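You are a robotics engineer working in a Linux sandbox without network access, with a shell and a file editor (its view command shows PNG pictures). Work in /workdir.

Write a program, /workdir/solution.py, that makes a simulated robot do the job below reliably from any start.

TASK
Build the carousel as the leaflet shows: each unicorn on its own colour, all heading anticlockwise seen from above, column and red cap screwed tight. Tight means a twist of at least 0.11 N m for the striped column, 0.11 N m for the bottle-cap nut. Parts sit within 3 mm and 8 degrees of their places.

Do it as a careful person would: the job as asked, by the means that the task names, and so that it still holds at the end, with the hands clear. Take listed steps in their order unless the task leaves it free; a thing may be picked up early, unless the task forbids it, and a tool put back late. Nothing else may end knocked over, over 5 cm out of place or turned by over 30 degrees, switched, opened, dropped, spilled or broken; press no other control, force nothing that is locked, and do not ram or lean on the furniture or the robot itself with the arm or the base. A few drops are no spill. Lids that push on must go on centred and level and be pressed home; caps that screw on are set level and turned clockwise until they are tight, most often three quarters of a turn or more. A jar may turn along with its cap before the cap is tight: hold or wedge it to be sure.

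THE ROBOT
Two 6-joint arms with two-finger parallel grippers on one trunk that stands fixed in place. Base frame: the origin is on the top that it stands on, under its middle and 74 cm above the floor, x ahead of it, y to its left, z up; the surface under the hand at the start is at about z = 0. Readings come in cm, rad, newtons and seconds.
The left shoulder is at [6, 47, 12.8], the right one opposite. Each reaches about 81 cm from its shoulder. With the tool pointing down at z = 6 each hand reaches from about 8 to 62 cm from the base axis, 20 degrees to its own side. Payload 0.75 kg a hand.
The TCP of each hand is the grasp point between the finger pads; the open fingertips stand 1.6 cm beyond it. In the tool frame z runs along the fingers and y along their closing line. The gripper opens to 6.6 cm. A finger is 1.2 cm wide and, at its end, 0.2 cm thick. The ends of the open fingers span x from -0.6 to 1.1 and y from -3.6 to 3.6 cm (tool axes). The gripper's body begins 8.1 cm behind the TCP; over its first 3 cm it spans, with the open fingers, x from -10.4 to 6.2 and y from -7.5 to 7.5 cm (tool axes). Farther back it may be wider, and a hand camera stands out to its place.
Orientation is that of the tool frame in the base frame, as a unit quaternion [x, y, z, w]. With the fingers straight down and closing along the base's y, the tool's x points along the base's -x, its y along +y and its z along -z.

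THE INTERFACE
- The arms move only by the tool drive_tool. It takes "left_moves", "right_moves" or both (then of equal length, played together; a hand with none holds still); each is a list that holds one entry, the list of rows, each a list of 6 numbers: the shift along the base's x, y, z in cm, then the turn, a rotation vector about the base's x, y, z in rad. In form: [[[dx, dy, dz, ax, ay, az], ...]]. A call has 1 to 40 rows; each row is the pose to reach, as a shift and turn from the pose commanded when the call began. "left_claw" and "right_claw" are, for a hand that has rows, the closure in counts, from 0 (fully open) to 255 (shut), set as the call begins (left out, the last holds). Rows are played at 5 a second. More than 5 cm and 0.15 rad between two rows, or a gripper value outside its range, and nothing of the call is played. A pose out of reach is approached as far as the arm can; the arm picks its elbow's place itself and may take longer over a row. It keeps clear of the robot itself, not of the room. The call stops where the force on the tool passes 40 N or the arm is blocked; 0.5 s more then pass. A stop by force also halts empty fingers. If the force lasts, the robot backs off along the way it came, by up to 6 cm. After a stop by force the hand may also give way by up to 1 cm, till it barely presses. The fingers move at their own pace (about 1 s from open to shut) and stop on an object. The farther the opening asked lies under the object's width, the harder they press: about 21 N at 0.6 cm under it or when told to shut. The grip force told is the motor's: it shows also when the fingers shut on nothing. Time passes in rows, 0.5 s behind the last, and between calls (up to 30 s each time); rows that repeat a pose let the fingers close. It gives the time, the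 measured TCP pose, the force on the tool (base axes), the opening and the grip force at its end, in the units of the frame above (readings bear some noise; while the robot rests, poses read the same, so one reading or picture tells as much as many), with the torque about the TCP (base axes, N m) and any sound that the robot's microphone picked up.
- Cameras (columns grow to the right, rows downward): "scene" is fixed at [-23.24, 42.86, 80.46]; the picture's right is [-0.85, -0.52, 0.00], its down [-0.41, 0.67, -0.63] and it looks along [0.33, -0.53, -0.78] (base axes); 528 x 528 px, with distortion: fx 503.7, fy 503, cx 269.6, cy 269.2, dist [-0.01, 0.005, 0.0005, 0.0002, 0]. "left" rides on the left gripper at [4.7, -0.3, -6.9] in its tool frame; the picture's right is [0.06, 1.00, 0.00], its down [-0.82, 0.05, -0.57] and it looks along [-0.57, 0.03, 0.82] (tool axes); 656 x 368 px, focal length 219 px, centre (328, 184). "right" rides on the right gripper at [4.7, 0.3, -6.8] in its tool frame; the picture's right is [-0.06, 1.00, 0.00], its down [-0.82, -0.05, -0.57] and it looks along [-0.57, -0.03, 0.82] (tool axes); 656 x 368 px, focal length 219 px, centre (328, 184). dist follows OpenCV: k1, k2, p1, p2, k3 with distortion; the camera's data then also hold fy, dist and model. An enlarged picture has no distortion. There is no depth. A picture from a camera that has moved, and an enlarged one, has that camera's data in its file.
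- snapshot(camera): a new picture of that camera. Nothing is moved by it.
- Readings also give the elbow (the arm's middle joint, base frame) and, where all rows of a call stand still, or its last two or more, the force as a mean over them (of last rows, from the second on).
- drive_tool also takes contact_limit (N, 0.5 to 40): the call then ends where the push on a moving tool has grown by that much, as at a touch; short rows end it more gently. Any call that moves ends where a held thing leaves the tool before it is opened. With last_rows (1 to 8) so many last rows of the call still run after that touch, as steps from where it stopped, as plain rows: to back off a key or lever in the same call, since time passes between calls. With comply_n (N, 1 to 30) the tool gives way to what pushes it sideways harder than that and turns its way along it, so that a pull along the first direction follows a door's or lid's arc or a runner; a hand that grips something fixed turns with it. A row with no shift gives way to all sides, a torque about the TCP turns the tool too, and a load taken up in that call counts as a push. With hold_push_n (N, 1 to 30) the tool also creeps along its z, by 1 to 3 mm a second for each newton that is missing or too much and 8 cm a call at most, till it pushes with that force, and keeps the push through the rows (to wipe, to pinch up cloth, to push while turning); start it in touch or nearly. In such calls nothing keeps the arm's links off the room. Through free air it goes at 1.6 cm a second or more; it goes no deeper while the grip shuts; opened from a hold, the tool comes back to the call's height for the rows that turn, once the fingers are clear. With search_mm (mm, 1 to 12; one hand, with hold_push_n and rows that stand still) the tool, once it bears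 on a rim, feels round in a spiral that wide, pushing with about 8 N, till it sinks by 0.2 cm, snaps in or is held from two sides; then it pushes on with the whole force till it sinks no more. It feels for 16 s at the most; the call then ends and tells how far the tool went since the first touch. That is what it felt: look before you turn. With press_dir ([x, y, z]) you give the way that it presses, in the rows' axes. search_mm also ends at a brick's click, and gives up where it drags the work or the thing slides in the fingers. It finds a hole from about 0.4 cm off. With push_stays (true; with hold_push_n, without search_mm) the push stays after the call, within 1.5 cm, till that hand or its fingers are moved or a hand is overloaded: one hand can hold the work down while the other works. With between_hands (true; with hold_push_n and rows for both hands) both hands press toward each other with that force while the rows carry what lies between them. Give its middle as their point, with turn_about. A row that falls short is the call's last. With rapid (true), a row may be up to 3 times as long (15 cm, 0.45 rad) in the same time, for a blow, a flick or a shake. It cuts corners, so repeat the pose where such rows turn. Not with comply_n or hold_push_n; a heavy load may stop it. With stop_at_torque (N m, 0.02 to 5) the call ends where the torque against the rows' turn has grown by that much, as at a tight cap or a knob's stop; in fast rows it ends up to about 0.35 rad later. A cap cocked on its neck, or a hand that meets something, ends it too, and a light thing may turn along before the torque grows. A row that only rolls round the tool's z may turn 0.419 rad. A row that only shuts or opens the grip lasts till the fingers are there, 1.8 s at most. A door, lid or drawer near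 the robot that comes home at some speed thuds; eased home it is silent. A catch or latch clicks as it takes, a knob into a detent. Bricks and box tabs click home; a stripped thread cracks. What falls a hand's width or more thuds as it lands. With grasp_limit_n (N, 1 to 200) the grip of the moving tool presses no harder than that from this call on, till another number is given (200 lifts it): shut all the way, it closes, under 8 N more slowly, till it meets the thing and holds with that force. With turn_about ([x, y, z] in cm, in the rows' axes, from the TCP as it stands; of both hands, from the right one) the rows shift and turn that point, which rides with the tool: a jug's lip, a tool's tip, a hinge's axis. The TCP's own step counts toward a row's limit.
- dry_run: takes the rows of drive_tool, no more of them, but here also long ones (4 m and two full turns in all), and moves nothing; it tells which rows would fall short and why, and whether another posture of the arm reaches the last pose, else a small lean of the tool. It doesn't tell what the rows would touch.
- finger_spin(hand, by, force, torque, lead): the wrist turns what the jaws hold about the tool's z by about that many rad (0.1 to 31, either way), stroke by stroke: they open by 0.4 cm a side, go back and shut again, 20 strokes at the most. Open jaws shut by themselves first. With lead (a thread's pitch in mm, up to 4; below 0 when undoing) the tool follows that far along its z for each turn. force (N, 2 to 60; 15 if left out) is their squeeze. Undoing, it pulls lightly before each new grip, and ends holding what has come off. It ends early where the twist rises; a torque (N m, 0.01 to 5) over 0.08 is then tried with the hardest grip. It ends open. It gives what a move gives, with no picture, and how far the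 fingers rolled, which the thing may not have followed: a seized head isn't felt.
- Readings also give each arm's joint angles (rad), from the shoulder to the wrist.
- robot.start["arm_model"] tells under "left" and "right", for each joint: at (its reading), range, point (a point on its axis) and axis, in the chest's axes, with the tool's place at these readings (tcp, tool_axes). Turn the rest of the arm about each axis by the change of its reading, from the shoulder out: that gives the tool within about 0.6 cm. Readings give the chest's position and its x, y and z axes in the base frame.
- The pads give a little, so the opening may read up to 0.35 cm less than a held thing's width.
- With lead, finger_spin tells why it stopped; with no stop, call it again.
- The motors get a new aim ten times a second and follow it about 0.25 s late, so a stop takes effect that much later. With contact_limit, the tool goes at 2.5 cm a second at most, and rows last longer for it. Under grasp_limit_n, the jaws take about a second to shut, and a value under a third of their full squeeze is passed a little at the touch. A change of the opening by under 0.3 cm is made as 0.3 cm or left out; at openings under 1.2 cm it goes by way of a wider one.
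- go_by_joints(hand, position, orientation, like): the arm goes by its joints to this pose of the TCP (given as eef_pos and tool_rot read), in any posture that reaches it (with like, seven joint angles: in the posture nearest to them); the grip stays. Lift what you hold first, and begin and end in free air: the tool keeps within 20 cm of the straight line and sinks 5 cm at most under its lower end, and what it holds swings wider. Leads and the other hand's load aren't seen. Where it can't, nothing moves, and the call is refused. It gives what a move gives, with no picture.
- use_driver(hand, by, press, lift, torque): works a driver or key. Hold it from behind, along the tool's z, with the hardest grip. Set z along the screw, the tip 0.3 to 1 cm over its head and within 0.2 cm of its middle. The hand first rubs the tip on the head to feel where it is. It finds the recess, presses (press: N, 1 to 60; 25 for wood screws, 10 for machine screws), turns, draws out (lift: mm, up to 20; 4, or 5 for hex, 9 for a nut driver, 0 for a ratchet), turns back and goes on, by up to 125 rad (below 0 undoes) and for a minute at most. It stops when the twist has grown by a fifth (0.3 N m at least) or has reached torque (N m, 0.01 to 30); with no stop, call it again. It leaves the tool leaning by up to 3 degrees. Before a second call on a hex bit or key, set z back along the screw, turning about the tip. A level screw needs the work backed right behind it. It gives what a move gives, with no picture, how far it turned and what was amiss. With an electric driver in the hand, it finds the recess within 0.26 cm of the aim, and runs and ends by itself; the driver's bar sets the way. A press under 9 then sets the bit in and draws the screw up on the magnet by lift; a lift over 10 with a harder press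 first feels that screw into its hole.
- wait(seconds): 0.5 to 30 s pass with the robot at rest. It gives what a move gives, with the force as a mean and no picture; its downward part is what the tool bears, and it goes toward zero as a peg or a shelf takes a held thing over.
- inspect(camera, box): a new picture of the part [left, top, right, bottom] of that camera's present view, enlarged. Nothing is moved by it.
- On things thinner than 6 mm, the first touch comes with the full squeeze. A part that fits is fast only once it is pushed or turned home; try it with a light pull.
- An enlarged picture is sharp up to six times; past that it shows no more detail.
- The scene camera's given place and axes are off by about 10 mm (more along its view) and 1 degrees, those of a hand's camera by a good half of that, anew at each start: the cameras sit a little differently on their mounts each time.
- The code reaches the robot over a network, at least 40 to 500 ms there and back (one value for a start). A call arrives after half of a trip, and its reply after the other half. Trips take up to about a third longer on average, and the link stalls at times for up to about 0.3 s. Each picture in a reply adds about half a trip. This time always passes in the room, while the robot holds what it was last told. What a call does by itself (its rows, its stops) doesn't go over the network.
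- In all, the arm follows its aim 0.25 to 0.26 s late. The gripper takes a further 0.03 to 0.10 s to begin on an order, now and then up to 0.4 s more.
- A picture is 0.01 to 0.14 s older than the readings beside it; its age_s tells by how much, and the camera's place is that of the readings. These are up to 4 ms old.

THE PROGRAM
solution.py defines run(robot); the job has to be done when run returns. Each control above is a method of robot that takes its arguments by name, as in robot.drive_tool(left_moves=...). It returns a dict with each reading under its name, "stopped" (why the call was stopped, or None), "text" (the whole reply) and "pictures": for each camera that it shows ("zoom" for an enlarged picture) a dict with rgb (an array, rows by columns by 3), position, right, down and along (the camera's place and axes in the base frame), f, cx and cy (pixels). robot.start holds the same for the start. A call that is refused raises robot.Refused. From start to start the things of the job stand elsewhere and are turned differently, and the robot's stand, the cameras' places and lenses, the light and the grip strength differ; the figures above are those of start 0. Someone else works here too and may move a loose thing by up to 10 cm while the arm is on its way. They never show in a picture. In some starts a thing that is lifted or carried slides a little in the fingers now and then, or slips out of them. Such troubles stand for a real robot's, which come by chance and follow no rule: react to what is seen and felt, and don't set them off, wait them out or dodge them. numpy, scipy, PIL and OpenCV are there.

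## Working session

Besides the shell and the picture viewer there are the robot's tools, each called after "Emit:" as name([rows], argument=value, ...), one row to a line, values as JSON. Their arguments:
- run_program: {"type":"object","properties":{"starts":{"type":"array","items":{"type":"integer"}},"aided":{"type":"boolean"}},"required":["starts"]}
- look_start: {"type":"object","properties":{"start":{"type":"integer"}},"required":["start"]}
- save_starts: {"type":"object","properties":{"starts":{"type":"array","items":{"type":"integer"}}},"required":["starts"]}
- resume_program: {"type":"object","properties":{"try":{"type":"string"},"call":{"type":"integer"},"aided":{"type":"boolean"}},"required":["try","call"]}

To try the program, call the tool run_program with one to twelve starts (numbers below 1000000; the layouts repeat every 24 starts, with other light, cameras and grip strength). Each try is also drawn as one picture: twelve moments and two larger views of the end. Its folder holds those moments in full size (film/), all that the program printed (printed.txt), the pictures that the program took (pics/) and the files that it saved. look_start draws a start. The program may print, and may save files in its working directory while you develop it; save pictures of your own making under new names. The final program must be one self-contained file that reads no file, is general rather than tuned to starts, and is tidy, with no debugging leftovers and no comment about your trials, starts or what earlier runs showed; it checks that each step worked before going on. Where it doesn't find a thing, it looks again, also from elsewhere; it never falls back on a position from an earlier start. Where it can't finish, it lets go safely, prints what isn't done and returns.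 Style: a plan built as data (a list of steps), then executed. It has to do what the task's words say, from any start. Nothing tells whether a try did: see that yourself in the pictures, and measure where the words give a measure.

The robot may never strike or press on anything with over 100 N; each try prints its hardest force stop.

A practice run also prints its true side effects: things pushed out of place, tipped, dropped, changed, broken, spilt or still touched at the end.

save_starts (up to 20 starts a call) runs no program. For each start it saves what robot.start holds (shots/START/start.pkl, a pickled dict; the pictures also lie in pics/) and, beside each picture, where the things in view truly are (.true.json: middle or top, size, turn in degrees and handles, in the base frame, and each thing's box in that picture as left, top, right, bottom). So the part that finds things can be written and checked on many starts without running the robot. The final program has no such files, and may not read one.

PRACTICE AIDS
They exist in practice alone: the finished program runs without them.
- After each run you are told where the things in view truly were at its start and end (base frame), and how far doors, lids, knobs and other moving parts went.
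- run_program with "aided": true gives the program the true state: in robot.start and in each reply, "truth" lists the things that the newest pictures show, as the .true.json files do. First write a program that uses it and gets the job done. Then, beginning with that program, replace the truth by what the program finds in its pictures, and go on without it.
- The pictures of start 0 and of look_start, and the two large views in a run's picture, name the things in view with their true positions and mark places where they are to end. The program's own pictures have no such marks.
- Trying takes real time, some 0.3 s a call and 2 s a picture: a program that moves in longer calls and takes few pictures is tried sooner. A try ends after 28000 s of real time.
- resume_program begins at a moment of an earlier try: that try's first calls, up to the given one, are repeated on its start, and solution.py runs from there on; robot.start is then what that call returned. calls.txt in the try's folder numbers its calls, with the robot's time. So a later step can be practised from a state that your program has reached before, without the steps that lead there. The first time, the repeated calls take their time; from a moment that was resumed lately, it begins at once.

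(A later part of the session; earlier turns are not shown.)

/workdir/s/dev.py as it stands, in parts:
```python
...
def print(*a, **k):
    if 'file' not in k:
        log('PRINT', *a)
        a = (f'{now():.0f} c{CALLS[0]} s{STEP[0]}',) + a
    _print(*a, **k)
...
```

Emit:
run_program(starts=[227,228,229,230,231,232,233,234,235,236,237,238])

```text
start 227: the program ran to its end; ended at 1362 s after 585 calls; force stops 0; side effects: none; picture: runs/094_start227/film.png
truly, at the start (base frame, cm): carousel base middle [18.6, -2.9, 3.8], turned -25.0 degrees; wooden spacer middle [3.7, 16.3, 1.3], turned 130.0 degrees; carousel deck middle [3.0, -24.3, 1.6], turned -92.0 degrees; pink carousel unicorn middle [7.9, 24.0, 4.2], turned -90.0 degrees; yellow carousel unicorn middle [1.9, 24.0, 4.2], turned -90.0 degrees; green carousel unicorn middle [13.9, 24.0, 4.2], turned -90.0 degrees; blue carousel unicorn middle [7.9, 15.0, 4.2], turned -90.0 degrees; purple carousel unicorn middle [13.9, 15.0, 4.2], turned -90.0 degrees; striped canopy middle [22.5, -28.5, 3.0], turned 85.0 degrees; striped column middle [22.0, 15.0, 6.8], turned 90.0 degrees; bottle-cap nut middle [14.9, 31.8, 0.7], turned -66.0 degrees; carousel leaflet middle [44.7, 8.3, 13.3], turned -81.0 degrees; rider board middle [12.5, 19.5, 1.1], turned -90.0 degrees; canopy board middle [13.8, -27.7, 0.3], turned -95.0 degrees
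truly, at the end (base frame, cm): carousel base middle [18.6, -2.6, 3.8], turned -24.0 degrees; carousel deck middle [18.5, -2.7, 5.4], turned 179.0 degrees; pink carousel unicorn middle [18.7, 3.2, 8.3], turned 179.0 degrees; yellow carousel unicorn middle [13.5, -0.9, 8.3], turned -109.0 degrees; green carousel unicorn middle [15.4, -6.9, 8.3], turned -37.0 degrees; blue carousel unicorn middle [21.8, -7.2, 8.3], turned 35.0 degrees; purple carousel unicorn middle [23.9, -1.0, 8.3], turned 107.0 degrees; striped canopy middle [18.6, -2.6, 15.6], turned 108.0 degrees; striped column middle [18.6, -2.6, 12.7], turned 76.0 degrees; bottle-cap nut middle [18.6, -2.6, 18.7], turned 85.0 degrees; canopy board middle [13.8, -27.7, 0.3], turned -95.0 degrees; rider board middle [12.4, 20.4, 1.1], turned -90.0 degrees; carousel leaflet middle [44.7, 8.3, 13.3], turned -81.0 degrees
Trouble: the purple unicorn does not sit in its place.
The carousel is built.

start 228: the program ran to its end; ended at 1240 s after 584 calls; force stops 0; side effects: none; picture: runs/094_start228/film.png
truly, at the start (base frame, cm): carousel base middle [20.0, -0.4, 3.8], turned -85.0 degrees; wooden spacer middle [2.5, 18.7, 1.3], turned -38.0 degrees; carousel deck middle [6.0, -28.9, 1.6], turned -3.0 degrees; pink carousel unicorn middle [9.7, 25.8, 4.2], turned -86.0 degrees; yellow carousel unicorn middle [3.7, 25.4, 4.2], turned -86.0 degrees; green carousel unicorn middle [15.7, 26.2, 4.2], turned -86.0 degrees; blue carousel unicorn middle [10.3, 16.8, 4.2], turned -86.0 degrees; purple carousel unicorn middle [16.3, 17.2, 4.2], turned -86.0 degrees; striped canopy middle [22.3, -21.5, 3.0], turned 89.0 degrees; striped column middle [24.4, 17.7, 6.8], turned 94.0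 degrees; bottle-cap nut middle [19.9, 27.6, 1.3], turned 0.0 degrees; carousel leaflet middle [42.6, -3.1, 13.3], turned -90.0 degrees; rider board middle [14.6, 21.6, 1.1], turned -86.0 degrees; canopy board middle [13.5, -21.4, 0.3], turned -91.0 degrees
truly, at the end (base frame, cm): carousel base middle [20.5, 0.6, 3.8], turned -84.0 degrees; carousel deck middle [20.6, 0.7, 5.4], turned 15.0 degrees; pink carousel unicorn middle [22.1, -5.0, 8.3], turned 15.0 degrees; yellow carousel unicorn middle [25.9, 0.4, 8.3], turned 87.0 degrees; green carousel unicorn middle [22.7, 6.1, 8.3], turned 159.0 degrees; blue carousel unicorn middle [16.1, 4.0, 8.3], turned -129.0 degrees; purple carousel unicorn middle [15.7, -2.5, 8.3], turned -57.0 degrees; striped canopy middle [20.5, 0.6, 15.6], turned 114.0 degrees; striped column middle [20.5, 0.6, 12.7], turned 79.0 degrees; bottle-cap nut middle [20.5, 0.6, 18.7], turned 153.0 degrees; rider board middle [14.6, 21.9, 1.1], turned -86.0 degrees; canopy board middle [13.6, -21.4, 0.3], turned -91.0 degrees; carousel leaflet middle [42.6, -3.1, 13.3], turned -90.0 degrees
Trouble: the cap is not where it was.
The carousel is built.

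start 229: the program ran to its end; ended at 1187 s after 551 calls; force stops 0; side effects: none; picture: runs/094_start229/film.png
truly, at the start (base frame, cm): carousel base middle [17.5, -1.0, 3.8], turned -107.0 degrees; wooden spacer middle [-1.3, 27.8, 1.1], turned 147.0 degrees; carousel deck middle [0.9, -29.6, 1.6], turned -78.0 degrees; pink carousel unicorn middle [8.7, 24.5, 4.2], turned -92.0 degrees; yellow carousel unicorn middle [2.7, 24.7, 4.2], turned -92.0 degrees; green carousel unicorn middle [14.7, 24.3, 4.2], turned -92.0 degrees; blue carousel unicorn middle [8.4, 15.5, 4.2], turned -92.0 degrees; purple carousel unicorn middle [14.4, 15.3, 4.2], turned -92.0 degrees; striped canopy middle [23.2, -27.5, 3.0], turned -171.0 degrees; striped column middle [22.5, 15.0, 6.8], turned 88.0 degrees; bottle-cap nut middle [20.8, 26.9, 1.3], turned -113.0 degrees; carousel leaflet middle [43.4, 4.0, 13.3], turned -91.0 degrees; rider board middle [13.1, 19.8, 1.1], turned -92.0 degrees; canopy board middle [12.5, -23.4, 0.3], turned -85.0 degrees
truly, at the end (base frame, cm): carousel base middle [17.4, -0.5, 3.8], turned -108.0 degrees; carousel deck middle [17.4, -0.6, 5.4], turned -48.0 degrees; pink carousel unicorn middle [13.1, -4.3, 8.3], turned -48.0 degrees; yellow carousel unicorn middle [19.6, -5.7, 8.3], turned 24.0 degrees; green carousel unicorn middle [22.7, 0.0, 8.3], turned 96.0 degrees; blue carousel unicorn middle [18.6, 5.0, 8.3], turned 168.0 degrees; purple carousel unicorn middle [12.7, 2.2, 8.3], turned -120.0 degrees; striped canopy middle [17.4, -0.5, 15.6], turned 179.0 degrees; striped column middle [17.4, -0.5, 12.7], turned 86.0 degrees; bottle-cap nut middle [17.4, -0.5, 18.7], turned -84.0 degrees; canopy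 board middle [12.5, -23.4, 0.3], turned -85.0 degrees; rider board middle [13.0, 20.7, 1.1], turned -93.0 degrees; carousel leaflet middle [43.4, 4.0, 13.3], turned -91.0 degrees
The carousel is built.

start 230: the program ran to its end; ended at 1175 s after 544 calls; force stops 0; side effects: none; picture: runs/094_start230/film.png
truly, at the start (base frame, cm): carousel base middle [19.8, -4.8, 3.8], turned 116.0 degrees; wooden spacer middle [21.6, 9.9, 1.0], turned 61.0 degrees; carousel deck middle [2.0, -29.0, 1.6], turned 25.0 degrees; pink carousel unicorn middle [7.9, 24.0, 4.2], turned -90.0 degrees; yellow carousel unicorn middle [1.9, 24.0, 4.2], turned -90.0 degrees; green carousel unicorn middle [13.9, 24.0, 4.2], turned -90.0 degrees; blue carousel unicorn middle [7.9, 15.0, 4.2], turned -90.0 degrees; purple carousel unicorn middle [13.9, 15.0, 4.2], turned -90.0 degrees; striped canopy middle [26.4, -33.3, 2.8], turned 174.0 degrees; striped column middle [22.0, 15.0, 6.8], turned 90.0 degrees; bottle-cap nut middle [13.8, 33.3, 0.7], turned -87.0 degrees; carousel leaflet middle [42.8, 0.8, 13.3], turned -89.0 degrees; canopy board middle [13.5, -25.5, 0.3], turned -90.0 degrees; rider board middle [12.5, 19.5, 1.1], turned -90.0 degrees
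truly, at the end (base frame, cm): carousel base middle [19.5, -4.3, 3.8], turned 115.0 degrees; carousel deck middle [19.6, -4.3, 5.4], turned 15.0 degrees; pink carousel unicorn middle [21.0, -10.0, 8.3], turned 15.0 degrees; yellow carousel unicorn middle [25.2, -4.6, 8.3], turned 87.0 degrees; green carousel unicorn middle [21.6, 0.9, 8.3], turned 159.0 degrees; blue carousel unicorn middle [15.4, -0.9, 8.3], turned -129.0 degrees; purple carousel unicorn middle [14.6, -7.5, 8.3], turned -57.0 degrees; striped canopy middle [19.5, -4.2, 15.6], turned -179.0 degrees; striped column middle [19.5, -4.3, 12.7], turned 44.0 degrees; bottle-cap nut middle [19.5, -4.3, 18.7], turned -169.0 degrees; canopy board middle [13.5, -25.5, 0.3], turned -90.0 degrees; rider board middle [12.4, 20.0, 1.1], turned -90.0 degrees; carousel leaflet middle [42.8, 0.8, 13.3], turned -89.0 degrees
The carousel is built.

start 231: the program ran to its end; ended at 1379 s after 582 calls; force stops 0; side effects: none; picture: runs/094_start231/film.png
truly, at the start (base frame, cm): carousel base middle [16.0, 4.0, 3.8], turned 81.0 degrees; wooden spacer middle [0.6, 18.6, 1.3], turned -73.0 degrees; carousel deck middle [4.3, -27.8, 1.6], turned 158.0 degrees; pink carousel unicorn middle [5.7, 30.4, 4.2], turned -90.0 degrees; yellow carousel unicorn middle [-0.3, 30.5, 4.2], turned -90.0 degrees; green carousel unicorn middle [11.7, 30.4, 4.2], turned -90.0 degrees; blue carousel unicorn middle [5.6, 21.4, 4.2], turned -90.0 degrees; purple carousel unicorn middle [11.6, 21.4, 4.2], turned -90.0 degrees; striped canopy middle [22.5, -18.6, 3.0], turned -84.0 degrees; striped column middle [19.7, 21.3, 6.8], turned 90.0 degrees; bottle-cap nut middle [21.0, 39.0, 0.7], turned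 10.0 degrees; coin chute middle [33.0, -64.5, 4.6], turned 180.0 degrees; carousel leaflet middle [45.6, 12.3, 13.3], turned -101.0 degrees; rider board middle [10.3, 25.9, 1.1], turned -90.0 degrees; canopy board middle [14.1, -22.9, 0.3], turned -90.0 degrees; sorter base middle [31.5, -86.0, 5.1], turned -90.0 degrees
truly, at the end (base frame, cm): carousel base middle [15.9, 4.0, 3.8], turned 82.0 degrees; carousel deck middle [15.9, 4.1, 5.4], turned 109.0 degrees; pink carousel unicorn middle [21.2, 5.9, 8.3], turned 109.0 degrees; yellow carousel unicorn middle [15.8, 9.6, 8.3], turned -179.0 degrees; green carousel unicorn middle [10.8, 5.6, 8.3], turned -107.0 degrees; blue carousel unicorn middle [12.9, -0.4, 8.3], turned -35.0 degrees; purple carousel unicorn middle [19.4, -0.7, 8.3], turned 37.0 degrees; striped canopy middle [16.0, 3.9, 15.6], turned -85.0 degrees; striped column middle [15.9, 4.0, 12.7], turned 75.0 degrees; bottle-cap nut middle [15.9, 4.0, 18.7], turned 153.0 degrees; canopy board middle [14.1, -22.9, 0.3], turned -90.0 degrees; rider board middle [10.1, 26.2, 1.1], turned -91.0 degrees; carousel leaflet middle [45.6, 12.3, 13.3], turned -101.0 degrees
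The carousel is built.

start 232: the program ran to its end; ended at 1112 s after 522 calls; force stops 0; side effects: none; picture: runs/094_start232/film.png
truly, at the start (base frame, cm): carousel base middle [16.2, -2.3, 3.8], turned 173.0 degrees; wooden spacer middle [-1.7, 16.7, 1.3], turned 173.0 degrees; carousel deck middle [3.0, -26.3, 1.6], turned 96.0 degrees; pink carousel unicorn middle [7.7, 25.4, 4.2], turned -96.0 degrees; yellow carousel unicorn middle [1.8, 26.0, 4.2], turned -96.0 degrees; green carousel unicorn middle [13.7, 24.8, 4.2], turned -96.0 degrees; blue carousel unicorn middle [6.8, 16.5, 4.2], turned -96.0 degrees; purple carousel unicorn middle [12.8, 15.9, 4.2], turned -96.0 degrees; striped canopy middle [21.7, -26.1, 3.0], turned -165.0 degrees; striped column middle [20.9, 15.1, 6.8], turned 84.0 degrees; bottle-cap nut middle [18.5, 26.6, 1.3], turned 70.0 degrees; carousel leaflet middle [44.7, -14.7, 13.3], turned -89.0 degrees; rider board middle [11.9, 20.5, 1.1], turned -96.0 degrees; canopy board middle [12.8, -23.1, 0.3], turned -89.0 degrees
truly, at the end (base frame, cm): carousel base middle [16.2, -2.3, 3.8], turned 173.0 degrees; carousel deck middle [16.4, -2.4, 5.4], turned 16.0 degrees; pink carousel unicorn middle [17.8, -7.5, 8.3], turned 16.0 degrees; yellow carousel unicorn middle [22.1, -2.6, 8.3], turned 88.0 degrees; green carousel unicorn middle [18.2, 2.9, 8.3], turned 161.0 degrees; blue carousel unicorn middle [11.9, 1.0, 8.3], turned -128.0 degrees; purple carousel unicorn middle [11.5, -5.7, 8.3], turned -56.0 degrees; striped canopy middle [16.2, -2.4, 15.6], turned 178.0 degrees; striped column middle [16.2, -2.3, 12.7], turned 85.0 degrees; bottle-cap nut middle [16.2, -2.3, 18.7], turned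 -81.0 degrees; canopy board middle [12.8, -23.1, 0.3], turned -89.0 degrees; rider board middle [12.0, 20.6, 1.1], turned -95.0 degrees; carousel leaflet middle [44.7, -14.7, 13.3], turned -89.0 degrees
The carousel is built.

start 233: the program ran to its end; ended at 1420 s after 582 calls; force stops 0; side effects: none; picture: runs/094_start233/film.png
truly, at the start (base frame, cm): carousel base middle [19.4, -2.9, 3.8], turned -129.0 degrees; wooden spacer middle [17.7, 17.5, 1.3], turned 52.0 degrees; carousel deck middle [6.3, -29.3, 1.6], turned -142.0 degrees; pink carousel unicorn middle [8.1, 23.7, 4.2], turned -89.0 degrees; yellow carousel unicorn middle [2.1, 23.6, 4.2], turned -89.0 degrees; green carousel unicorn middle [14.1, 23.7, 4.2], turned -89.0 degrees; blue carousel unicorn middle [8.2, 14.7, 4.2], turned -89.0 degrees; purple carousel unicorn middle [14.2, 14.7, 4.2], turned -89.0 degrees; striped canopy middle [25.0, -33.8, 2.9], turned -89.0 degrees; striped column middle [22.2, 14.8, 6.8], turned 91.0 degrees; bottle-cap nut middle [18.2, 31.1, 0.7], turned 3.0 degrees; carousel leaflet middle [46.3, -4.6, 13.3], turned -92.0 degrees; canopy board middle [14.4, -24.9, 0.3], turned -92.0 degrees; rider board middle [12.7, 19.2, 1.1], turned -89.0 degrees
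truly, at the end (base frame, cm): carousel base middle [19.4, -3.0, 3.8], turned -130.0 degrees; carousel deck middle [19.4, -3.1, 5.4], turned -118.0 degrees; pink carousel unicorn middle [14.3, -0.2, 8.3], turned -118.0 degrees; yellow carousel unicorn middle [15.4, -6.9, 8.3], turned -46.0 degrees; green carousel unicorn middle [21.9, -8.1, 8.3], turned 26.0 degrees; blue carousel unicorn middle [25.2, -2.2, 8.3], turned 98.0 degrees; purple carousel unicorn middle [20.5, 2.5, 8.3], turned 170.0 degrees; striped canopy middle [19.3, -2.9, 15.6], turned -33.0 degrees; striped column middle [19.4, -3.0, 12.7], turned 90.0 degrees; bottle-cap nut middle [19.4, -3.0, 18.7], turned -178.0 degrees; canopy board middle [14.4, -24.9, 0.3], turned -92.0 degrees; rider board middle [12.7, 20.0, 1.1], turned -90.0 degrees; carousel leaflet middle [46.3, -4.6, 13.3], turned -92.0 degrees
The carousel is built.

start 234: the program ran to its end; ended at 1240 s after 550 calls; force stops 0; side effects: none; picture: runs/094_start234/film.png
truly, at the start (base frame, cm): carousel base middle [17.9, -0.5, 3.8], turned 178.0 degrees; wooden spacer middle [3.2, 12.2, 1.3], turned -171.0 degrees; carousel deck middle [3.0, -19.5, 1.6], turned -167.0 degrees; pink carousel unicorn middle [6.9, 23.3, 4.2], turned -91.0 degrees; yellow carousel unicorn middle [0.9, 23.5, 4.2], turned -91.0 degrees; green carousel unicorn middle [12.9, 23.2, 4.2], turned -91.0 degrees; blue carousel unicorn middle [6.7, 14.3, 4.2], turned -91.0 degrees; purple carousel unicorn middle [12.7, 14.2, 4.2], turned -91.0 degrees; striped canopy middle [21.1, -25.0, 3.0], turned 91.0 degrees; striped column middle [20.7, 14.0, 6.8], turned 89.0 degrees; bottle-cap nut middle [14.2, 32.5, 0.7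], turned 153.0 degrees; carousel leaflet middle [46.8, 2.5, 13.3], turned -75.0 degrees; rider board middle [11.3, 18.7, 1.1], turned -91.0 degrees; canopy board middle [12.3, -25.2, 0.3], turned -89.0 degrees
truly, at the end (base frame, cm): carousel base middle [17.7, -0.1, 3.8], turned 178.0 degrees; carousel deck middle [17.8, 0.0, 5.4], turned 96.0 degrees; pink carousel unicorn middle [23.1, 0.4, 8.3], turned 96.0 degrees; yellow carousel unicorn middle [18.9, 5.1, 8.3], turned 168.0 degrees; green carousel unicorn middle [13.2, 2.6, 8.3], turned -120.0 degrees; blue carousel unicorn middle [13.6, -3.9, 8.3], turned -48.0 degrees; purple carousel unicorn middle [20.1, -5.2, 8.3], turned 24.0 degrees; striped canopy middle [17.7, -0.1, 15.6], turned 65.0 degrees; striped column middle [17.7, -0.1, 12.7], turned 87.0 degrees; bottle-cap nut middle [17.7, -0.1, 18.7], turned -172.0 degrees; canopy board middle [12.3, -25.2, 0.3], turned -89.0 degrees; rider board middle [11.2, 18.7, 1.1], turned -91.0 degrees; carousel leaflet middle [46.8, 2.5, 13.3], turned -75.0 degrees
The carousel is built.

start 235: the program ran to its end; ended at 1275 s after 543 calls; force stops 0; side effects: none; picture: runs/094_start235/film.png
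truly, at the start (base frame, cm): carousel base middle [16.6, -2.6, 3.8], turned -7.0 degrees; wooden spacer middle [2.5, 18.1, 1.3], turned -129.0 degrees; carousel deck middle [1.5, -28.6, 1.6], turned -144.0 degrees; pink carousel unicorn middle [9.8, 24.3, 4.2], turned -91.0 degrees; yellow carousel unicorn middle [3.8, 24.4, 4.2], turned -91.0 degrees; green carousel unicorn middle [15.8, 24.3, 4.2], turned -91.0 degrees; blue carousel unicorn middle [9.7, 15.3, 4.2], turned -91.0 degrees; purple carousel unicorn middle [15.7, 15.3, 4.2], turned -91.0 degrees; striped canopy middle [23.8, -33.4, 2.9], turned -92.0 degrees; striped column middle [23.8, 15.2, 6.8], turned 89.0 degrees; bottle-cap nut middle [14.3, 32.0, 0.7], turned 81.0 degrees; carousel leaflet middle [45.7, 3.5, 13.3], turned -86.0 degrees; canopy board middle [13.2, -26.7, 0.3], turned -90.0 degrees; rider board middle [14.3, 19.8, 1.1], turned -91.0 degrees
truly, at the end (base frame, cm): carousel base middle [16.5, -2.3, 3.8], turned -7.0 degrees; carousel deck middle [16.4, -2.4, 5.4], turned -91.0 degrees; pink carousel unicorn middle [10.9, -2.2, 8.3], turned -91.0 degrees; yellow carousel unicorn middle [14.6, -7.6, 8.3], turned -19.0 degrees; green carousel unicorn middle [20.9, -5.7, 8.3], turned 53.0 degrees; blue carousel unicorn middle [21.0, 0.9, 8.3], turned 125.0 degrees; purple carousel unicorn middle [14.9, 2.8, 8.3], turned -163.0 degrees; striped canopy middle [16.5, -2.3, 15.6], turned -13.0 degrees; striped column middle [16.5, -2.3, 12.7], turned 74.0 degrees; bottle-cap nut middle [16.5, -2.3, 18.7], turned -122.0 degrees; canopy board middle [13.2, -26.7, 0.3], turned -90.0 degrees; rider board middle [14.3, 20.0, 1.1], turned -91.0 degrees; carousel leaflet middle [45.7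, 3.5, 13.3], turned -86.0 degrees
The carousel is built.

start 236: the program ran to its end; ended at 1409 s after 595 calls; force stops 0; side effects: none; picture: runs/094_start236/film.png
truly, at the start (base frame, cm): carousel base middle [18.0, -1.6, 3.8], turned 169.0 degrees; wooden spacer middle [23.5, 16.0, 1.3], turned -106.0 degrees; carousel deck middle [0.5, -24.1, 1.6], turned -176.0 degrees; pink carousel unicorn middle [6.9, 27.1, 4.2], turned -101.0 degrees; yellow carousel unicorn middle [1.0, 28.2, 4.2], turned -101.0 degrees; green carousel unicorn middle [12.8, 26.0, 4.2], turned -101.0 degrees; blue carousel unicorn middle [5.3, 18.3, 4.2], turned -101.0 degrees; purple carousel unicorn middle [11.2, 17.2, 4.2], turned -101.0 degrees; striped canopy middle [19.0, -30.5, 3.0], turned 112.0 degrees; striped column middle [19.1, 15.7, 6.8], turned 79.0 degrees; bottle-cap nut middle [19.0, 27.4, 1.3], turned 63.0 degrees; carousel leaflet middle [46.0, -3.3, 13.3], turned -100.0 degrees; rider board middle [10.6, 21.9, 1.1], turned -101.0 degrees; canopy board middle [12.1, -24.2, 0.3], turned -84.0 degrees
truly, at the end (base frame, cm): carousel base middle [18.7, -0.6, 3.8], turned 88.0 degrees; carousel deck middle [18.9, -0.6, 5.4], turned 11.0 degrees; pink carousel unicorn middle [19.8, -6.3, 8.3], turned 11.0 degrees; yellow carousel unicorn middle [24.6, -1.4, 8.3], turned 83.0 degrees; green carousel unicorn middle [21.1, 4.2, 8.3], turned 155.0 degrees; blue carousel unicorn middle [14.9, 3.1, 8.3], turned -133.0 degrees; purple carousel unicorn middle [14.0, -3.5, 8.3], turned -61.0 degrees; striped canopy middle [18.7, -0.5, 15.6], turned 68.0 degrees; striped column middle [18.7, -0.6, 12.7], turned -2.0 degrees; bottle-cap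 nut middle [18.7, -0.6, 18.7], turned 116.0 degrees; canopy board middle [12.1, -24.2, 0.3], turned -84.0 degrees; rider board middle [10.7, 22.0, 1.1], turned -100.0 degrees; carousel leaflet middle [46.0, -3.3, 13.3], turned -100.0 degrees
Trouble: the right hand was held up on its way.
The carousel is built.

start 237: the program ran to its end; ended at 1143 s after 522 calls; force stops 0; side effects: none; picture: runs/094_start237/film.png
truly, at the start (base frame, cm): carousel base middle [16.5, -3.1, 3.8], turned -113.0 degrees; wooden spacer middle [2.5, 20.0, 1.3], turned 81.0 degrees; carousel deck middle [2.4, -27.2, 1.6], turned -158.0 degrees; pink carousel unicorn middle [9.8, 27.9, 4.2], turned -99.0 degrees; yellow carousel unicorn middle [3.8, 28.9, 4.2], turned -99.0 degrees; green carousel unicorn middle [15.7, 27.0, 4.2], turned -99.0 degrees; blue carousel unicorn middle [8.4, 19.0, 4.2], turned -99.0 degrees; purple carousel unicorn middle [14.3, 18.1, 4.2], turned -99.0 degrees; striped canopy middle [23.5, -34.3, 2.8], turned -98.0 degrees; striped column middle [22.3, 16.9, 6.8], turned 81.0 degrees; bottle-cap nut middle [22.1, 28.0, 1.3], turned 106.0 degrees; carousel leaflet middle [43.3, -10.8, 13.3], turned -90.0 degrees; rider board middle [13.6, 22.8, 1.1], turned -99.0 degrees; canopy board middle [12.1, -25.6, 0.3], turned -96.0 degrees
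truly, at the end (base frame, cm): carousel base middle [16.5, -2.9, 3.8], turned -114.0 degrees; carousel deck middle [16.4, -2.8, 5.4], turned 156.0 degrees; pink carousel unicorn middle [18.7, 2.3, 8.3], turned 156.0 degrees; yellow carousel unicorn middle [12.1, 1.1, 8.3], turned -132.0 degrees; green carousel unicorn middle [11.4, -5.7, 8.3], turned -60.0 degrees; blue carousel unicorn middle [17.6, -8.3, 8.3], turned 13.0 degrees; purple carousel unicorn middle [21.8, -3.4, 8.3], turned 84.0 degrees; striped canopy middle [16.5, -2.9, 15.6], turned -40.0 degrees; striped column middle [16.5, -2.9, 12.7], turned 66.0 degrees; bottle-cap nut middle [16.5, -2.9, 18.7], turned -54.0 degrees; rider board middle [13.4, 23.7, 1.1], turned -99.0 degrees; canopy board middle [12.1, -25.6, 0.3], turned -96.0 degrees; carousel leaflet middle [43.3, -10.8, 13.3], turned -90.0 degrees
The carousel is built.

start 238: the program ran to its end; ended at 1130 s after 539 calls; force stops 0; side effects: none; picture: runs/094_start238/film.png
truly, at the start (base frame, cm): carousel base middle [19.5, -3.7, 3.8], turned -116.0 degrees; wooden spacer middle [21.5, 23.0, 1.3], turned 87.0 degrees; carousel deck middle [2.9, -26.4, 1.6], turned -67.0 degrees; pink carousel unicorn middle [9.7, 26.3, 4.2], turned -85.0 degrees; yellow carousel unicorn middle [3.7, 25.8, 4.2], turned -85.0 degrees; green carousel unicorn middle [15.7, 26.8, 4.2], turned -85.0 degrees; blue carousel unicorn middle [10.4, 17.3, 4.2], turned -85.0 degrees; purple carousel unicorn middle [16.4, 17.8, 4.2], turned -85.0 degrees; striped canopy middle [20.4, -25.5, 3.0], turned 93.0 degrees; striped column middle [24.4, 18.5, 6.8], turned 95.0 degrees; bottle-cap nut middle [19.1, 27.8, 1.3],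 turned 91.0 degrees; carousel leaflet middle [44.9, -10.5, 13.3], turned -97.0 degrees; rider board middle [14.6, 22.2, 1.1], turned -85.0 degrees; canopy board middle [11.6, -26.0, 0.3], turned -87.0 degrees
truly, at the end (base frame, cm): carousel base middle [19.4, -3.5, 3.8], turned -116.0 degrees; carousel deck middle [19.6, -3.5, 5.4], turned -40.0 degrees; pink carousel unicorn middle [15.9, -7.7, 8.3], turned -41.0 degrees; yellow carousel unicorn middle [22.4, -8.2, 8.3], turned 32.0 degrees; green carousel unicorn middle [25.0, -2.1, 8.3], turned 104.0 degrees; blue carousel unicorn middle [19.9, 2.2, 8.3], turned 176.0 degrees; purple carousel unicorn middle [14.3, -1.3, 8.3], turned -112.0 degrees; striped canopy middle [19.4, -3.5, 15.6], turned 151.0 degrees; striped column middle [19.4, -3.5, 12.7], turned 95.0 degrees; bottle-cap nut middle [19.4, -3.5, 18.7], turned -69.0 degrees; rider board middle [14.4, 23.1, 1.1], turned -86.0 degrees; canopy board middle [11.6, -26.0, 0.3], turned -87.0 degrees; carousel leaflet middle [44.9, -10.5, 13.3], turned -97.0 degrees
The carousel is built.
```

```bash
cd /workdir; cmp solution.py s/old/v094/solution_final.py && echo same; ls runs/094_start236; ls runs/094_start236/film; cat runs/094_start2{27,28,36}/printed.txt
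cat > w/m094.py <<'E'
import numpy as np
# start: base xy, deck (x,y,yaw), unicorns (x,y,z,yaw) x5, canopy xyz, column xyz, cap xyz
D={
227:((18.6,-2.6),(18.5,-2.7,179),[(18.7,3.2,179),(13.5,-.9,-109),(15.4,-6.9,-37),(21.8,-7.2,35),(23.9,-1.0,107)],(18.6,-2.6),(18.6,-2.6),(18.6,-2.6)),
228:((20.5,.6),(20.6,.7,15),[(22.1,-5.0,15),(25.9,.4,87),(22.7,6.1,159),(16.1,4.0,-129),(15.7,-2.5,-57)],(20.5,.6),(20.5,.6),(20.5,.6)),
229:((17.4,-.5),(17.4,-.6,-48),[(13.1,-4.3,-48),(19.6,-5.7,24),(22.7,0,96),(18.6,5.0,168),(12.7,2.2,-120)],(17.4,-.5),(17.4,-.5),(17.4,-.5)),
230:((19.5,-4.3),(19.6,-4.3,15),[(21.0,-10.0,15),(25.2,-4.6,87),(21.6,.9,159),(15.4,-.9,-129),(14.6,-7.5,-57)],(19.5,-4.2),(19.5,-4.3),(19.5,-4.3)),
231:((15.9,4.0),(15.9,4.1,109),[(21.2,5.9,109),(15.8,9.6,-179),(10.8,5.6,-107),(12.9,-.4,-35),(19.4,-.7,37)],(16.0,3.9),(15.9,4.0),(15.9,4.0)),
232:((16.2,-2.3),(16.4,-2.4,16),[(17.8,-7.5,16),(22.1,-2.6,88),(18.2,2.9,161),(11.9,1.0,-128),(11.5,-5.7,-56)],(16.2,-2.4),(16.2,-2.3),(16.2,-2.3)),
233:((19.4,-3.0),(19.4,-3.1,-118),[(14.3,-.2,-118),(15.4,-6.9,-46),(21.9,-8.1,26),(25.2,-2.2,98),(20.5,2.5,170)],(19.3,-2.9),(19.4,-3.0),(19.4,-3.0)),
234:((17.7,-.1),(17.8,0,96),[(23.1,.4,96),(18.9,5.1,168),(13.2,2.6,-120),(13.6,-3.9,-48),(20.1,-5.2,24)],(17.7,-.1),(17.7,-.1),(17.7,-.1)),
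235:((16.5,-2.3),(16.4,-2.4,-91),[(10.9,-2.2,-91),(14.6,-7.6,-19),(20.9,-5.7,53),(21.0,.9,125),(14.9,2.8,-163)],(16.5,-2.3),(16.5,-2.3),(16.5,-2.3)),
236:((18.7,-.6),(18.9,-.6,11),[(19.8,-6.3,11),(24.6,-1.4,83),(21.1,4.2,155),(14.9,3.1,-133),(14.0,-3.5,-61)],(18.7,-.5),(18.7,-.6),(18.7,-.6)),
237:((16.5,-2.9),(16.4,-2.8,156),[(18.7,2.3,156),(12.1,1.1,-132),(11.4,-5.7,-60),(17.6,-8.3,13),(21.8,-3.4,84)],(16.5,-2.9),(16.5,-2.9),(16.5,-2.9)),
238:((19.4,-3.5),(19.6,-3.5,-40),[(15.9,-7.7,-41),(22.4,-8.2,32),(25.0,-2.1,104),(19.9,2.2,176),(14.3,-1.3,-112)],(19.4,-3.5),(19.4,-3.5),(19.4,-3.5))}
for s,(b,d,us,*rest) in D.items():
    out=[]
    for k,u in enumerate(us):
        y=np.radians(d[2]+72*k); f=np.array([np.cos(y),np.sin(y)]); o=np.array([np.sin(y),-np.cos(y)])
        r=np.array(u[:2])-d[:2]
        out.append((r@f, r@o, (u[2]-d[2]-72*k+180)%360-180))
    out=np.array(out)
    print(s,'deck off %.1f mm'%(10*np.hypot(d[0]-b[0],d[1]-b[1])),'fwd',np.round(10*out[:,0],1),'rad',np.round(out[:,1],2),'off',np.round(10*np.hypot(out[:,0],out[:,1]-5.55),1),'yaw',out[:,2])
E
python3 w/m094.py; grep -n "def slot" -A6 s/c_parts.py
```

```text
same
calls.txt
film
film.png
pics
printed.txt
solution.py
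00_0s.png
01_40s.png
02_83s.png
03_135s.png
04_231s.png
05_332s.png
06_456s.png
07_628s.png
08_867s.png
09_1020s.png
10_1202s.png
11_1409s.png
Trouble: the purple unicorn does not sit in its place.
The carousel is built.
Trouble: the cap is not where it was.
The carousel is built.
Trouble: the right hand was held up on its way.
The carousel is built.
227 deck off 1.4 mm fwd [-1.  -0.7  0.5  1.2  0.5] rad [5.9  5.31 5.22 5.58 5.66] off [3.7 2.5 3.3 1.3 1.2] yaw [0. 0. 0. 0. 0.]
228 deck off 1.4 mm fwd [-0.3 -0.2 -0.3  2.7  0.2] rad [5.89 5.31 5.79 5.57 5.85] off [3.5 2.4 2.5 2.7 3. ] yaw [0. 0. 0. 0. 0.]
229 deck off 1.0 mm fwd [-1.3 -0.6  0.4 -0.1 -0.7] rad [5.67 5.55 5.33 5.73 5.47] off [1.8 0.6 2.2 1.8 1.1] yaw [0. 0. 0. 0. 0.]
230 deck off 1.0 mm fwd [-1.2 -0.1 -0.   0.  -0.4] rad [5.87 5.61 5.57 5.4  5.94] off [3.4 0.6 0.2 1.5 3.9] yaw [0. 0. 0. 0. 0.]
231 deck off 1.0 mm fwd [-0.2  0.   0.6  1.2 -0.9] rad [5.6  5.5  5.32 5.41 5.94] off [0.5 0.5 2.4 1.9 4. ] yaw [0. 0. 0. 0. 0.]
232 deck off 2.2 mm fwd [-0.6 -0.   1.2  0.9 -0. ] rad [5.29 5.7  5.6  5.64 5.91] off [2.7 1.5 1.3 1.3 3.6] yaw [0. 0. 1. 0. 0.]
233 deck off 1.0 mm fwd [-1.7 -0.5  0.6  0.8 -1.1] rad [5.86 5.52 5.59 5.87 5.71] off [3.6 0.6 0.7 3.3 1.9] yaw [0. 0. 0. 0. 0.]
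234 deck off 1.4 mm fwd [-1.6 -0.2  0.5  0.9 -0.1] rad [5.31 5.22 5.28 5.73 5.69] off [2.8 3.3 2.7 2.  1.4] yaw [0. 0. 0. 0. 0.]
235 deck off 1.4 mm fwd [-1.  -0.1  0.7  0.6 -0.9] rad [5.5  5.5  5.58 5.66 5.41] off [1.1 0.5 0.8 1.3 1.6] yaw [0. 0. 0. 0. 0.]
236 deck off 2.0 mm fwd [-2.  -1.   0.3  0.2  1.6] rad [5.77 5.76 5.28 5.45 5.69] off [3.  2.3 2.7 1.  2.1] yaw [0. 0. 0. 0. 0.]
237 deck off 1.4 mm fwd [-0.3 -0.2  0.1  0.3 -0.3] rad [5.59 5.81 5.78 5.63 5.43] off [0.5 2.6 2.3 0.8 1.2] yaw [0. 0. 0. 1. 0.]
238 deck off 2.0 mm fwd [-1.3 -1.2  0.5  1.  -0.5] rad [5.6  5.47 5.58 5.71 5.74] off [1.4 1.4 0.6 1.9 2. ] yaw [-1.  0.  0.  0.  0.]
150:    def slot(colour):
151-        """Where the unicorn of that colour stands on the deck."""
152-        return yawed(72 * COLOURS.index(colour)) @ yawed(90, (SLOT_RADIUS, 0, .4))
153-
154-    def edges(self, eye):
155-        edges = [circle(7, FLOOR, 70, 'white', '!white', weight=.3).facing(eye, -1),
156-                 circle(7, 0, 70, 'grey', weight=.3).facing(eye, 1, .3), circle(1.4, 2, 40, 'wood'), *bore_outline(2)]
```

View /workdir/runs/094_start236/film.png

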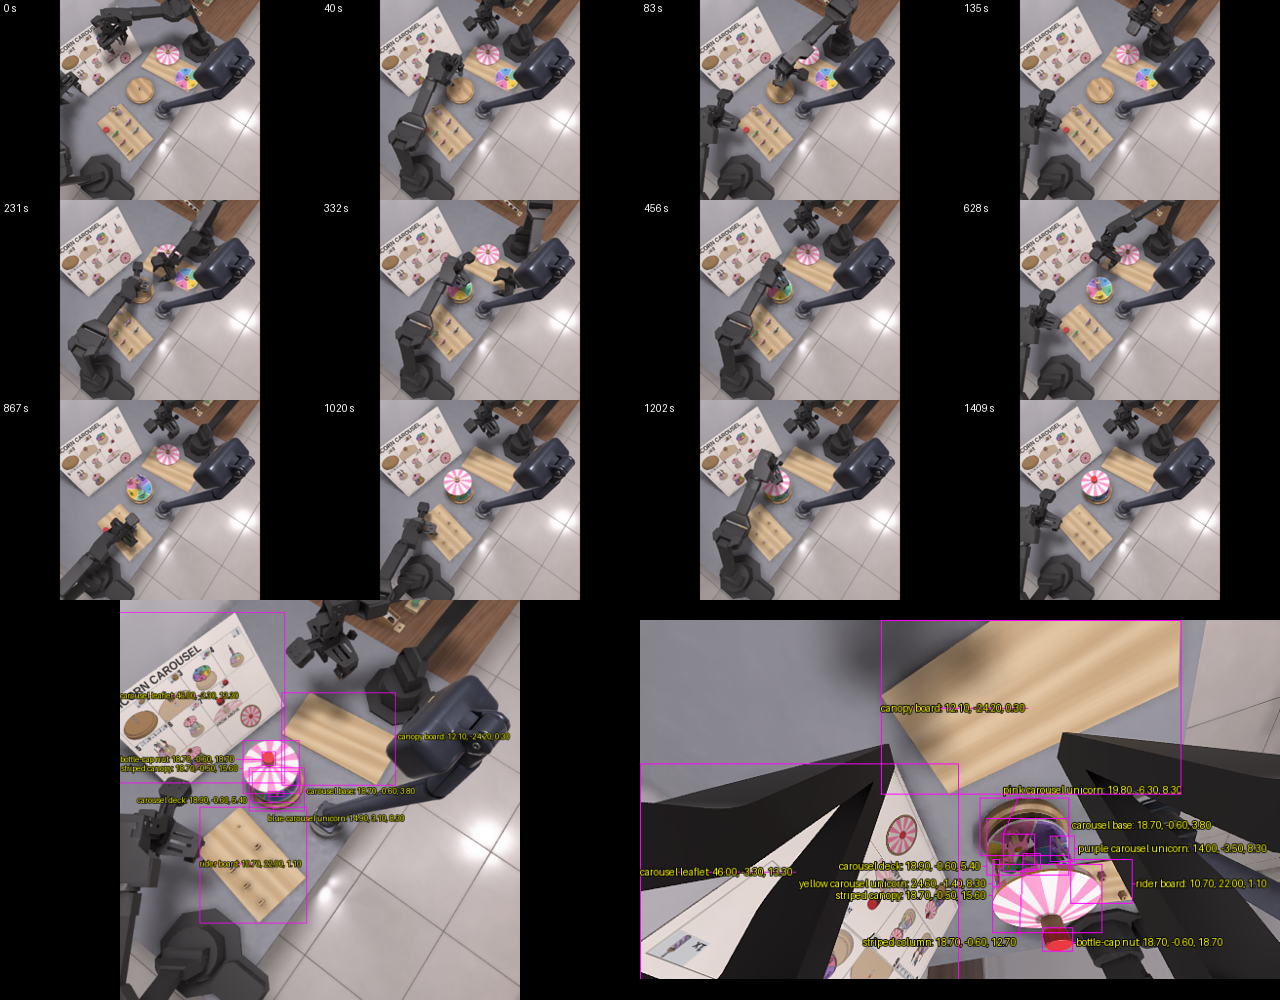

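View /workdir/runs/094_start227/film.png

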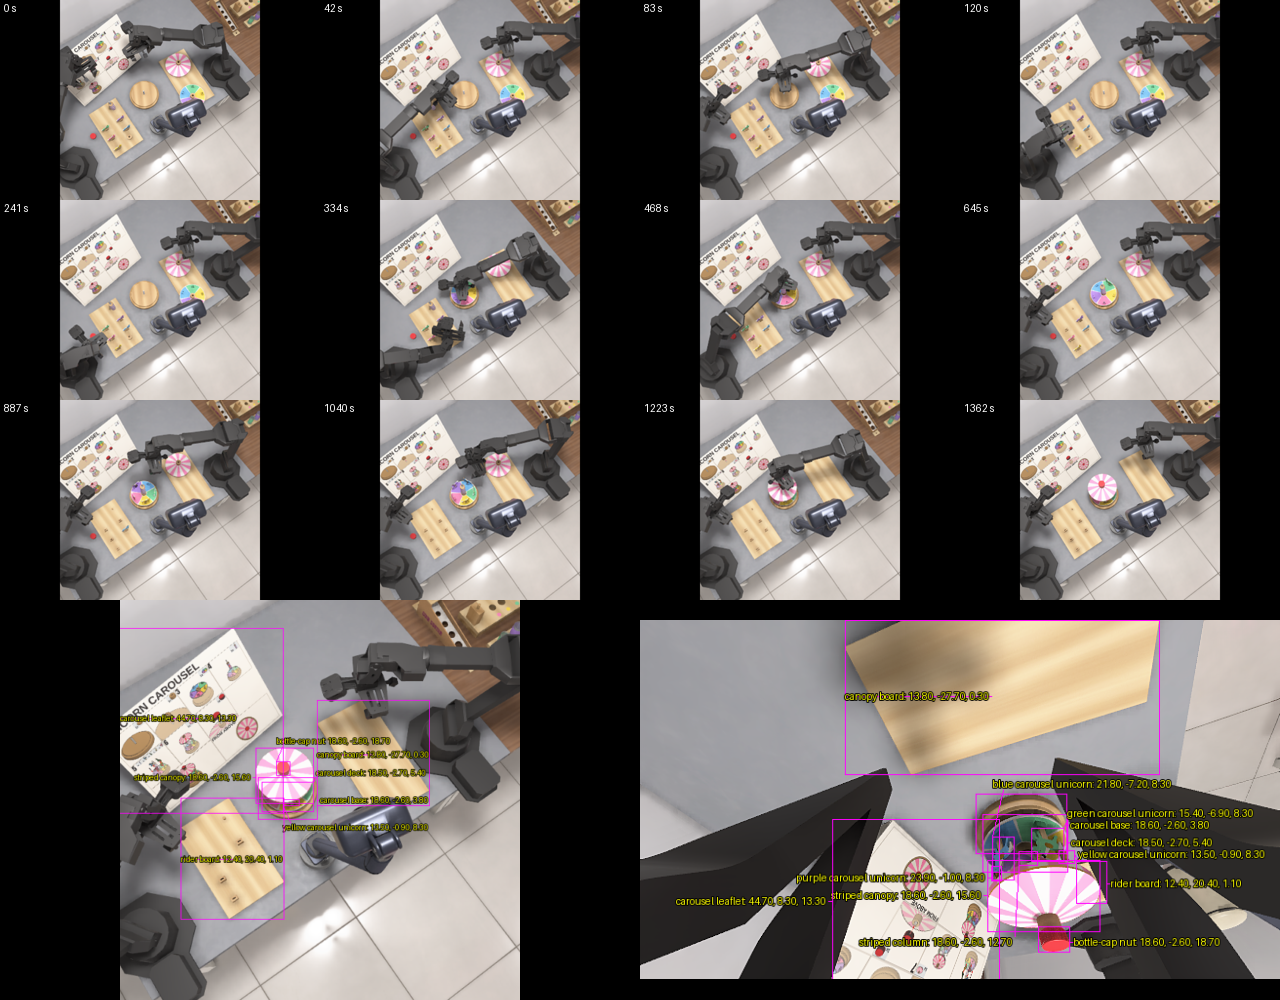

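```bash
cd /workdir; grep -n "SLOT_RADIUS" s/c_parts.py | head -3; R=$(python3 -c "
import solution; print(solution.SLOT_RADIUS)"); echo R=$R; sed -i "s/-5\.55/-$R/" w/m094.py; python3 w/m094.py; ls runs/094_start231/pics | tail -8; ls runs/094_start231/pics | grep -c true; ls runs/094_start231/film; ls w | head -80
```

```text
11:FLOOR, SLOT_RADIUS, SLOT_TOP = .44, 5.605, 1.61  # on the deck
145:        (.56, FLOOR, SLOT_TOP, *moved(yawed(72 * k), [SLOT_RADIUS, y, 0])[:2]) for k in range(5) for y in (-.35, .35)]
152:        return yawed(72 * COLOURS.index(colour)) @ yawed(90, (SLOT_RADIUS, 0, .4))
R=5.605
227 deck off 1.4 mm fwd [-1.  -0.7  0.5  1.2  0.5] rad [5.9  5.31 5.22 5.58 5.66] off [3.1 3.  3.9 1.2 0.7] yaw [0. 0. 0. 0. 0.]
228 deck off 1.4 mm fwd [-0.3 -0.2 -0.3  2.7  0.2] rad [5.89 5.31 5.79 5.57 5.85] off [2.9 3.  1.9 2.7 2.5] yaw [0. 0. 0. 0. 0.]
229 deck off 1.0 mm fwd [-1.3 -0.6  0.4 -0.1 -0.7] rad [5.67 5.55 5.33 5.73 5.47] off [1.4 0.8 2.7 1.2 1.5] yaw [0. 0. 0. 0. 0.]
230 deck off 1.0 mm fwd [-1.2 -0.1 -0.   0.  -0.4] rad [5.87 5.61 5.57 5.4  5.94] off [2.9 0.1 0.3 2.  3.3] yaw [0. 0. 0. 0. 0.]
231 deck off 1.0 mm fwd [-0.2  0.   0.6  1.2 -0.9] rad [5.6  5.5  5.32 5.41 5.94] off [0.2 1.  2.9 2.3 3.5] yaw [0. 0. 0. 0. 0.]
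232 deck off 2.2 mm fwd [-0.6 -0.   1.2  0.9 -0. ] rad [5.29 5.7  5.6  5.64 5.91] off [3.2 1.  1.2 1.  3. ] yaw [0. 0. 1. 0. 0.]
233 deck off 1.0 mm fwd [-1.7 -0.5  0.6  0.8 -1.1] rad [5.86 5.52 5.59 5.87 5.71] off [3.1 1.  0.6 2.8 1.5] yaw [0. 0. 0. 0. 0.]
234 deck off 1.4 mm fwd [-1.6 -0.2  0.5  0.9 -0.1] rad [5.31 5.22 5.28 5.73 5.69] off [3.3 3.9 3.2 1.5 0.8] yaw [0. 0. 0. 0. 0.]
235 deck off 1.4 mm fwd [-1.  -0.1  0.7  0.6 -0.9] rad [5.5  5.5  5.58 5.66 5.41] off [1.5 1.  0.8 0.9 2.1] yaw [0. 0. 0. 0. 0.]
236 deck off 2.0 mm fwd [-2.  -1.   0.3  0.2  1.6] rad [5.77 5.76 5.28 5.45 5.69] off [2.6 1.8 3.3 1.6 1.8] yaw [0. 0. 0. 0. 0.]
237 deck off 1.4 mm fwd [-0.3 -0.2  0.1  0.3 -0.3] rad [5.59 5.81 5.78 5.63 5.43] off [0.3 2.  1.8 0.4 1.7] yaw [0. 0. 0. 1. 0.]
238 deck off 2.0 mm fwd [-1.3 -1.2  0.5  1.  -0.5] rad [5.6  5.47 5.58 5.71 5.74] off [1.3 1.8 0.6 1.4 1.4] yaw [-1.  0.  0.  0.  0.]
630_zoom.json
630_zoom.png
632_zoom.json
632_zoom.png
635_zoom.json
635_zoom.png
637_zoom.json
637_zoom.png
0
00_0s.png
01_44s.png
02_81s.png
03_137s.png
04_224s.png
05_327s.png
06_456s.png
07_628s.png
08_867s.png
09_1021s.png
10_1194s.png
11_1379s.png
a.png
au1.py
b.png
b1.py
b2.py
b3.py
b4.py
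bundle.py
c1.py
c2.py
c3.py
c4.py
cal.py
cal011.pkl
e58.py
ev.py
f1.py
f2.py
fake.py
g1.py
g2.py
g3.py
g4.py
id.py
k1.py
lay.py
lb.py
ld.py
lib0.py
m0.png
m094.py
m1.png
m2.png
m3.png
meas.py
mkset.py
mock
mock.py
mock_more.py
mont.py
mounts.npy
o.png
o1.txt
o3.txt
poses011.pkl
prof.py
reach.py
reach2.py
reach3.py
rf.py
shapes.py
st.py
stats.py
strips.py
strokes.py
t.py
t1.py
t1.txt
t10.py
t11.py
t12.py
t13.py
t14.py
t15.py
t16.py
t17.py
t18.py
t19.py
t2.py
t20.py
t21.py
t22.py
t23.py
t24.py
t25.py
t3.py
t30.py
t31.py
t32.py
t33.py
```

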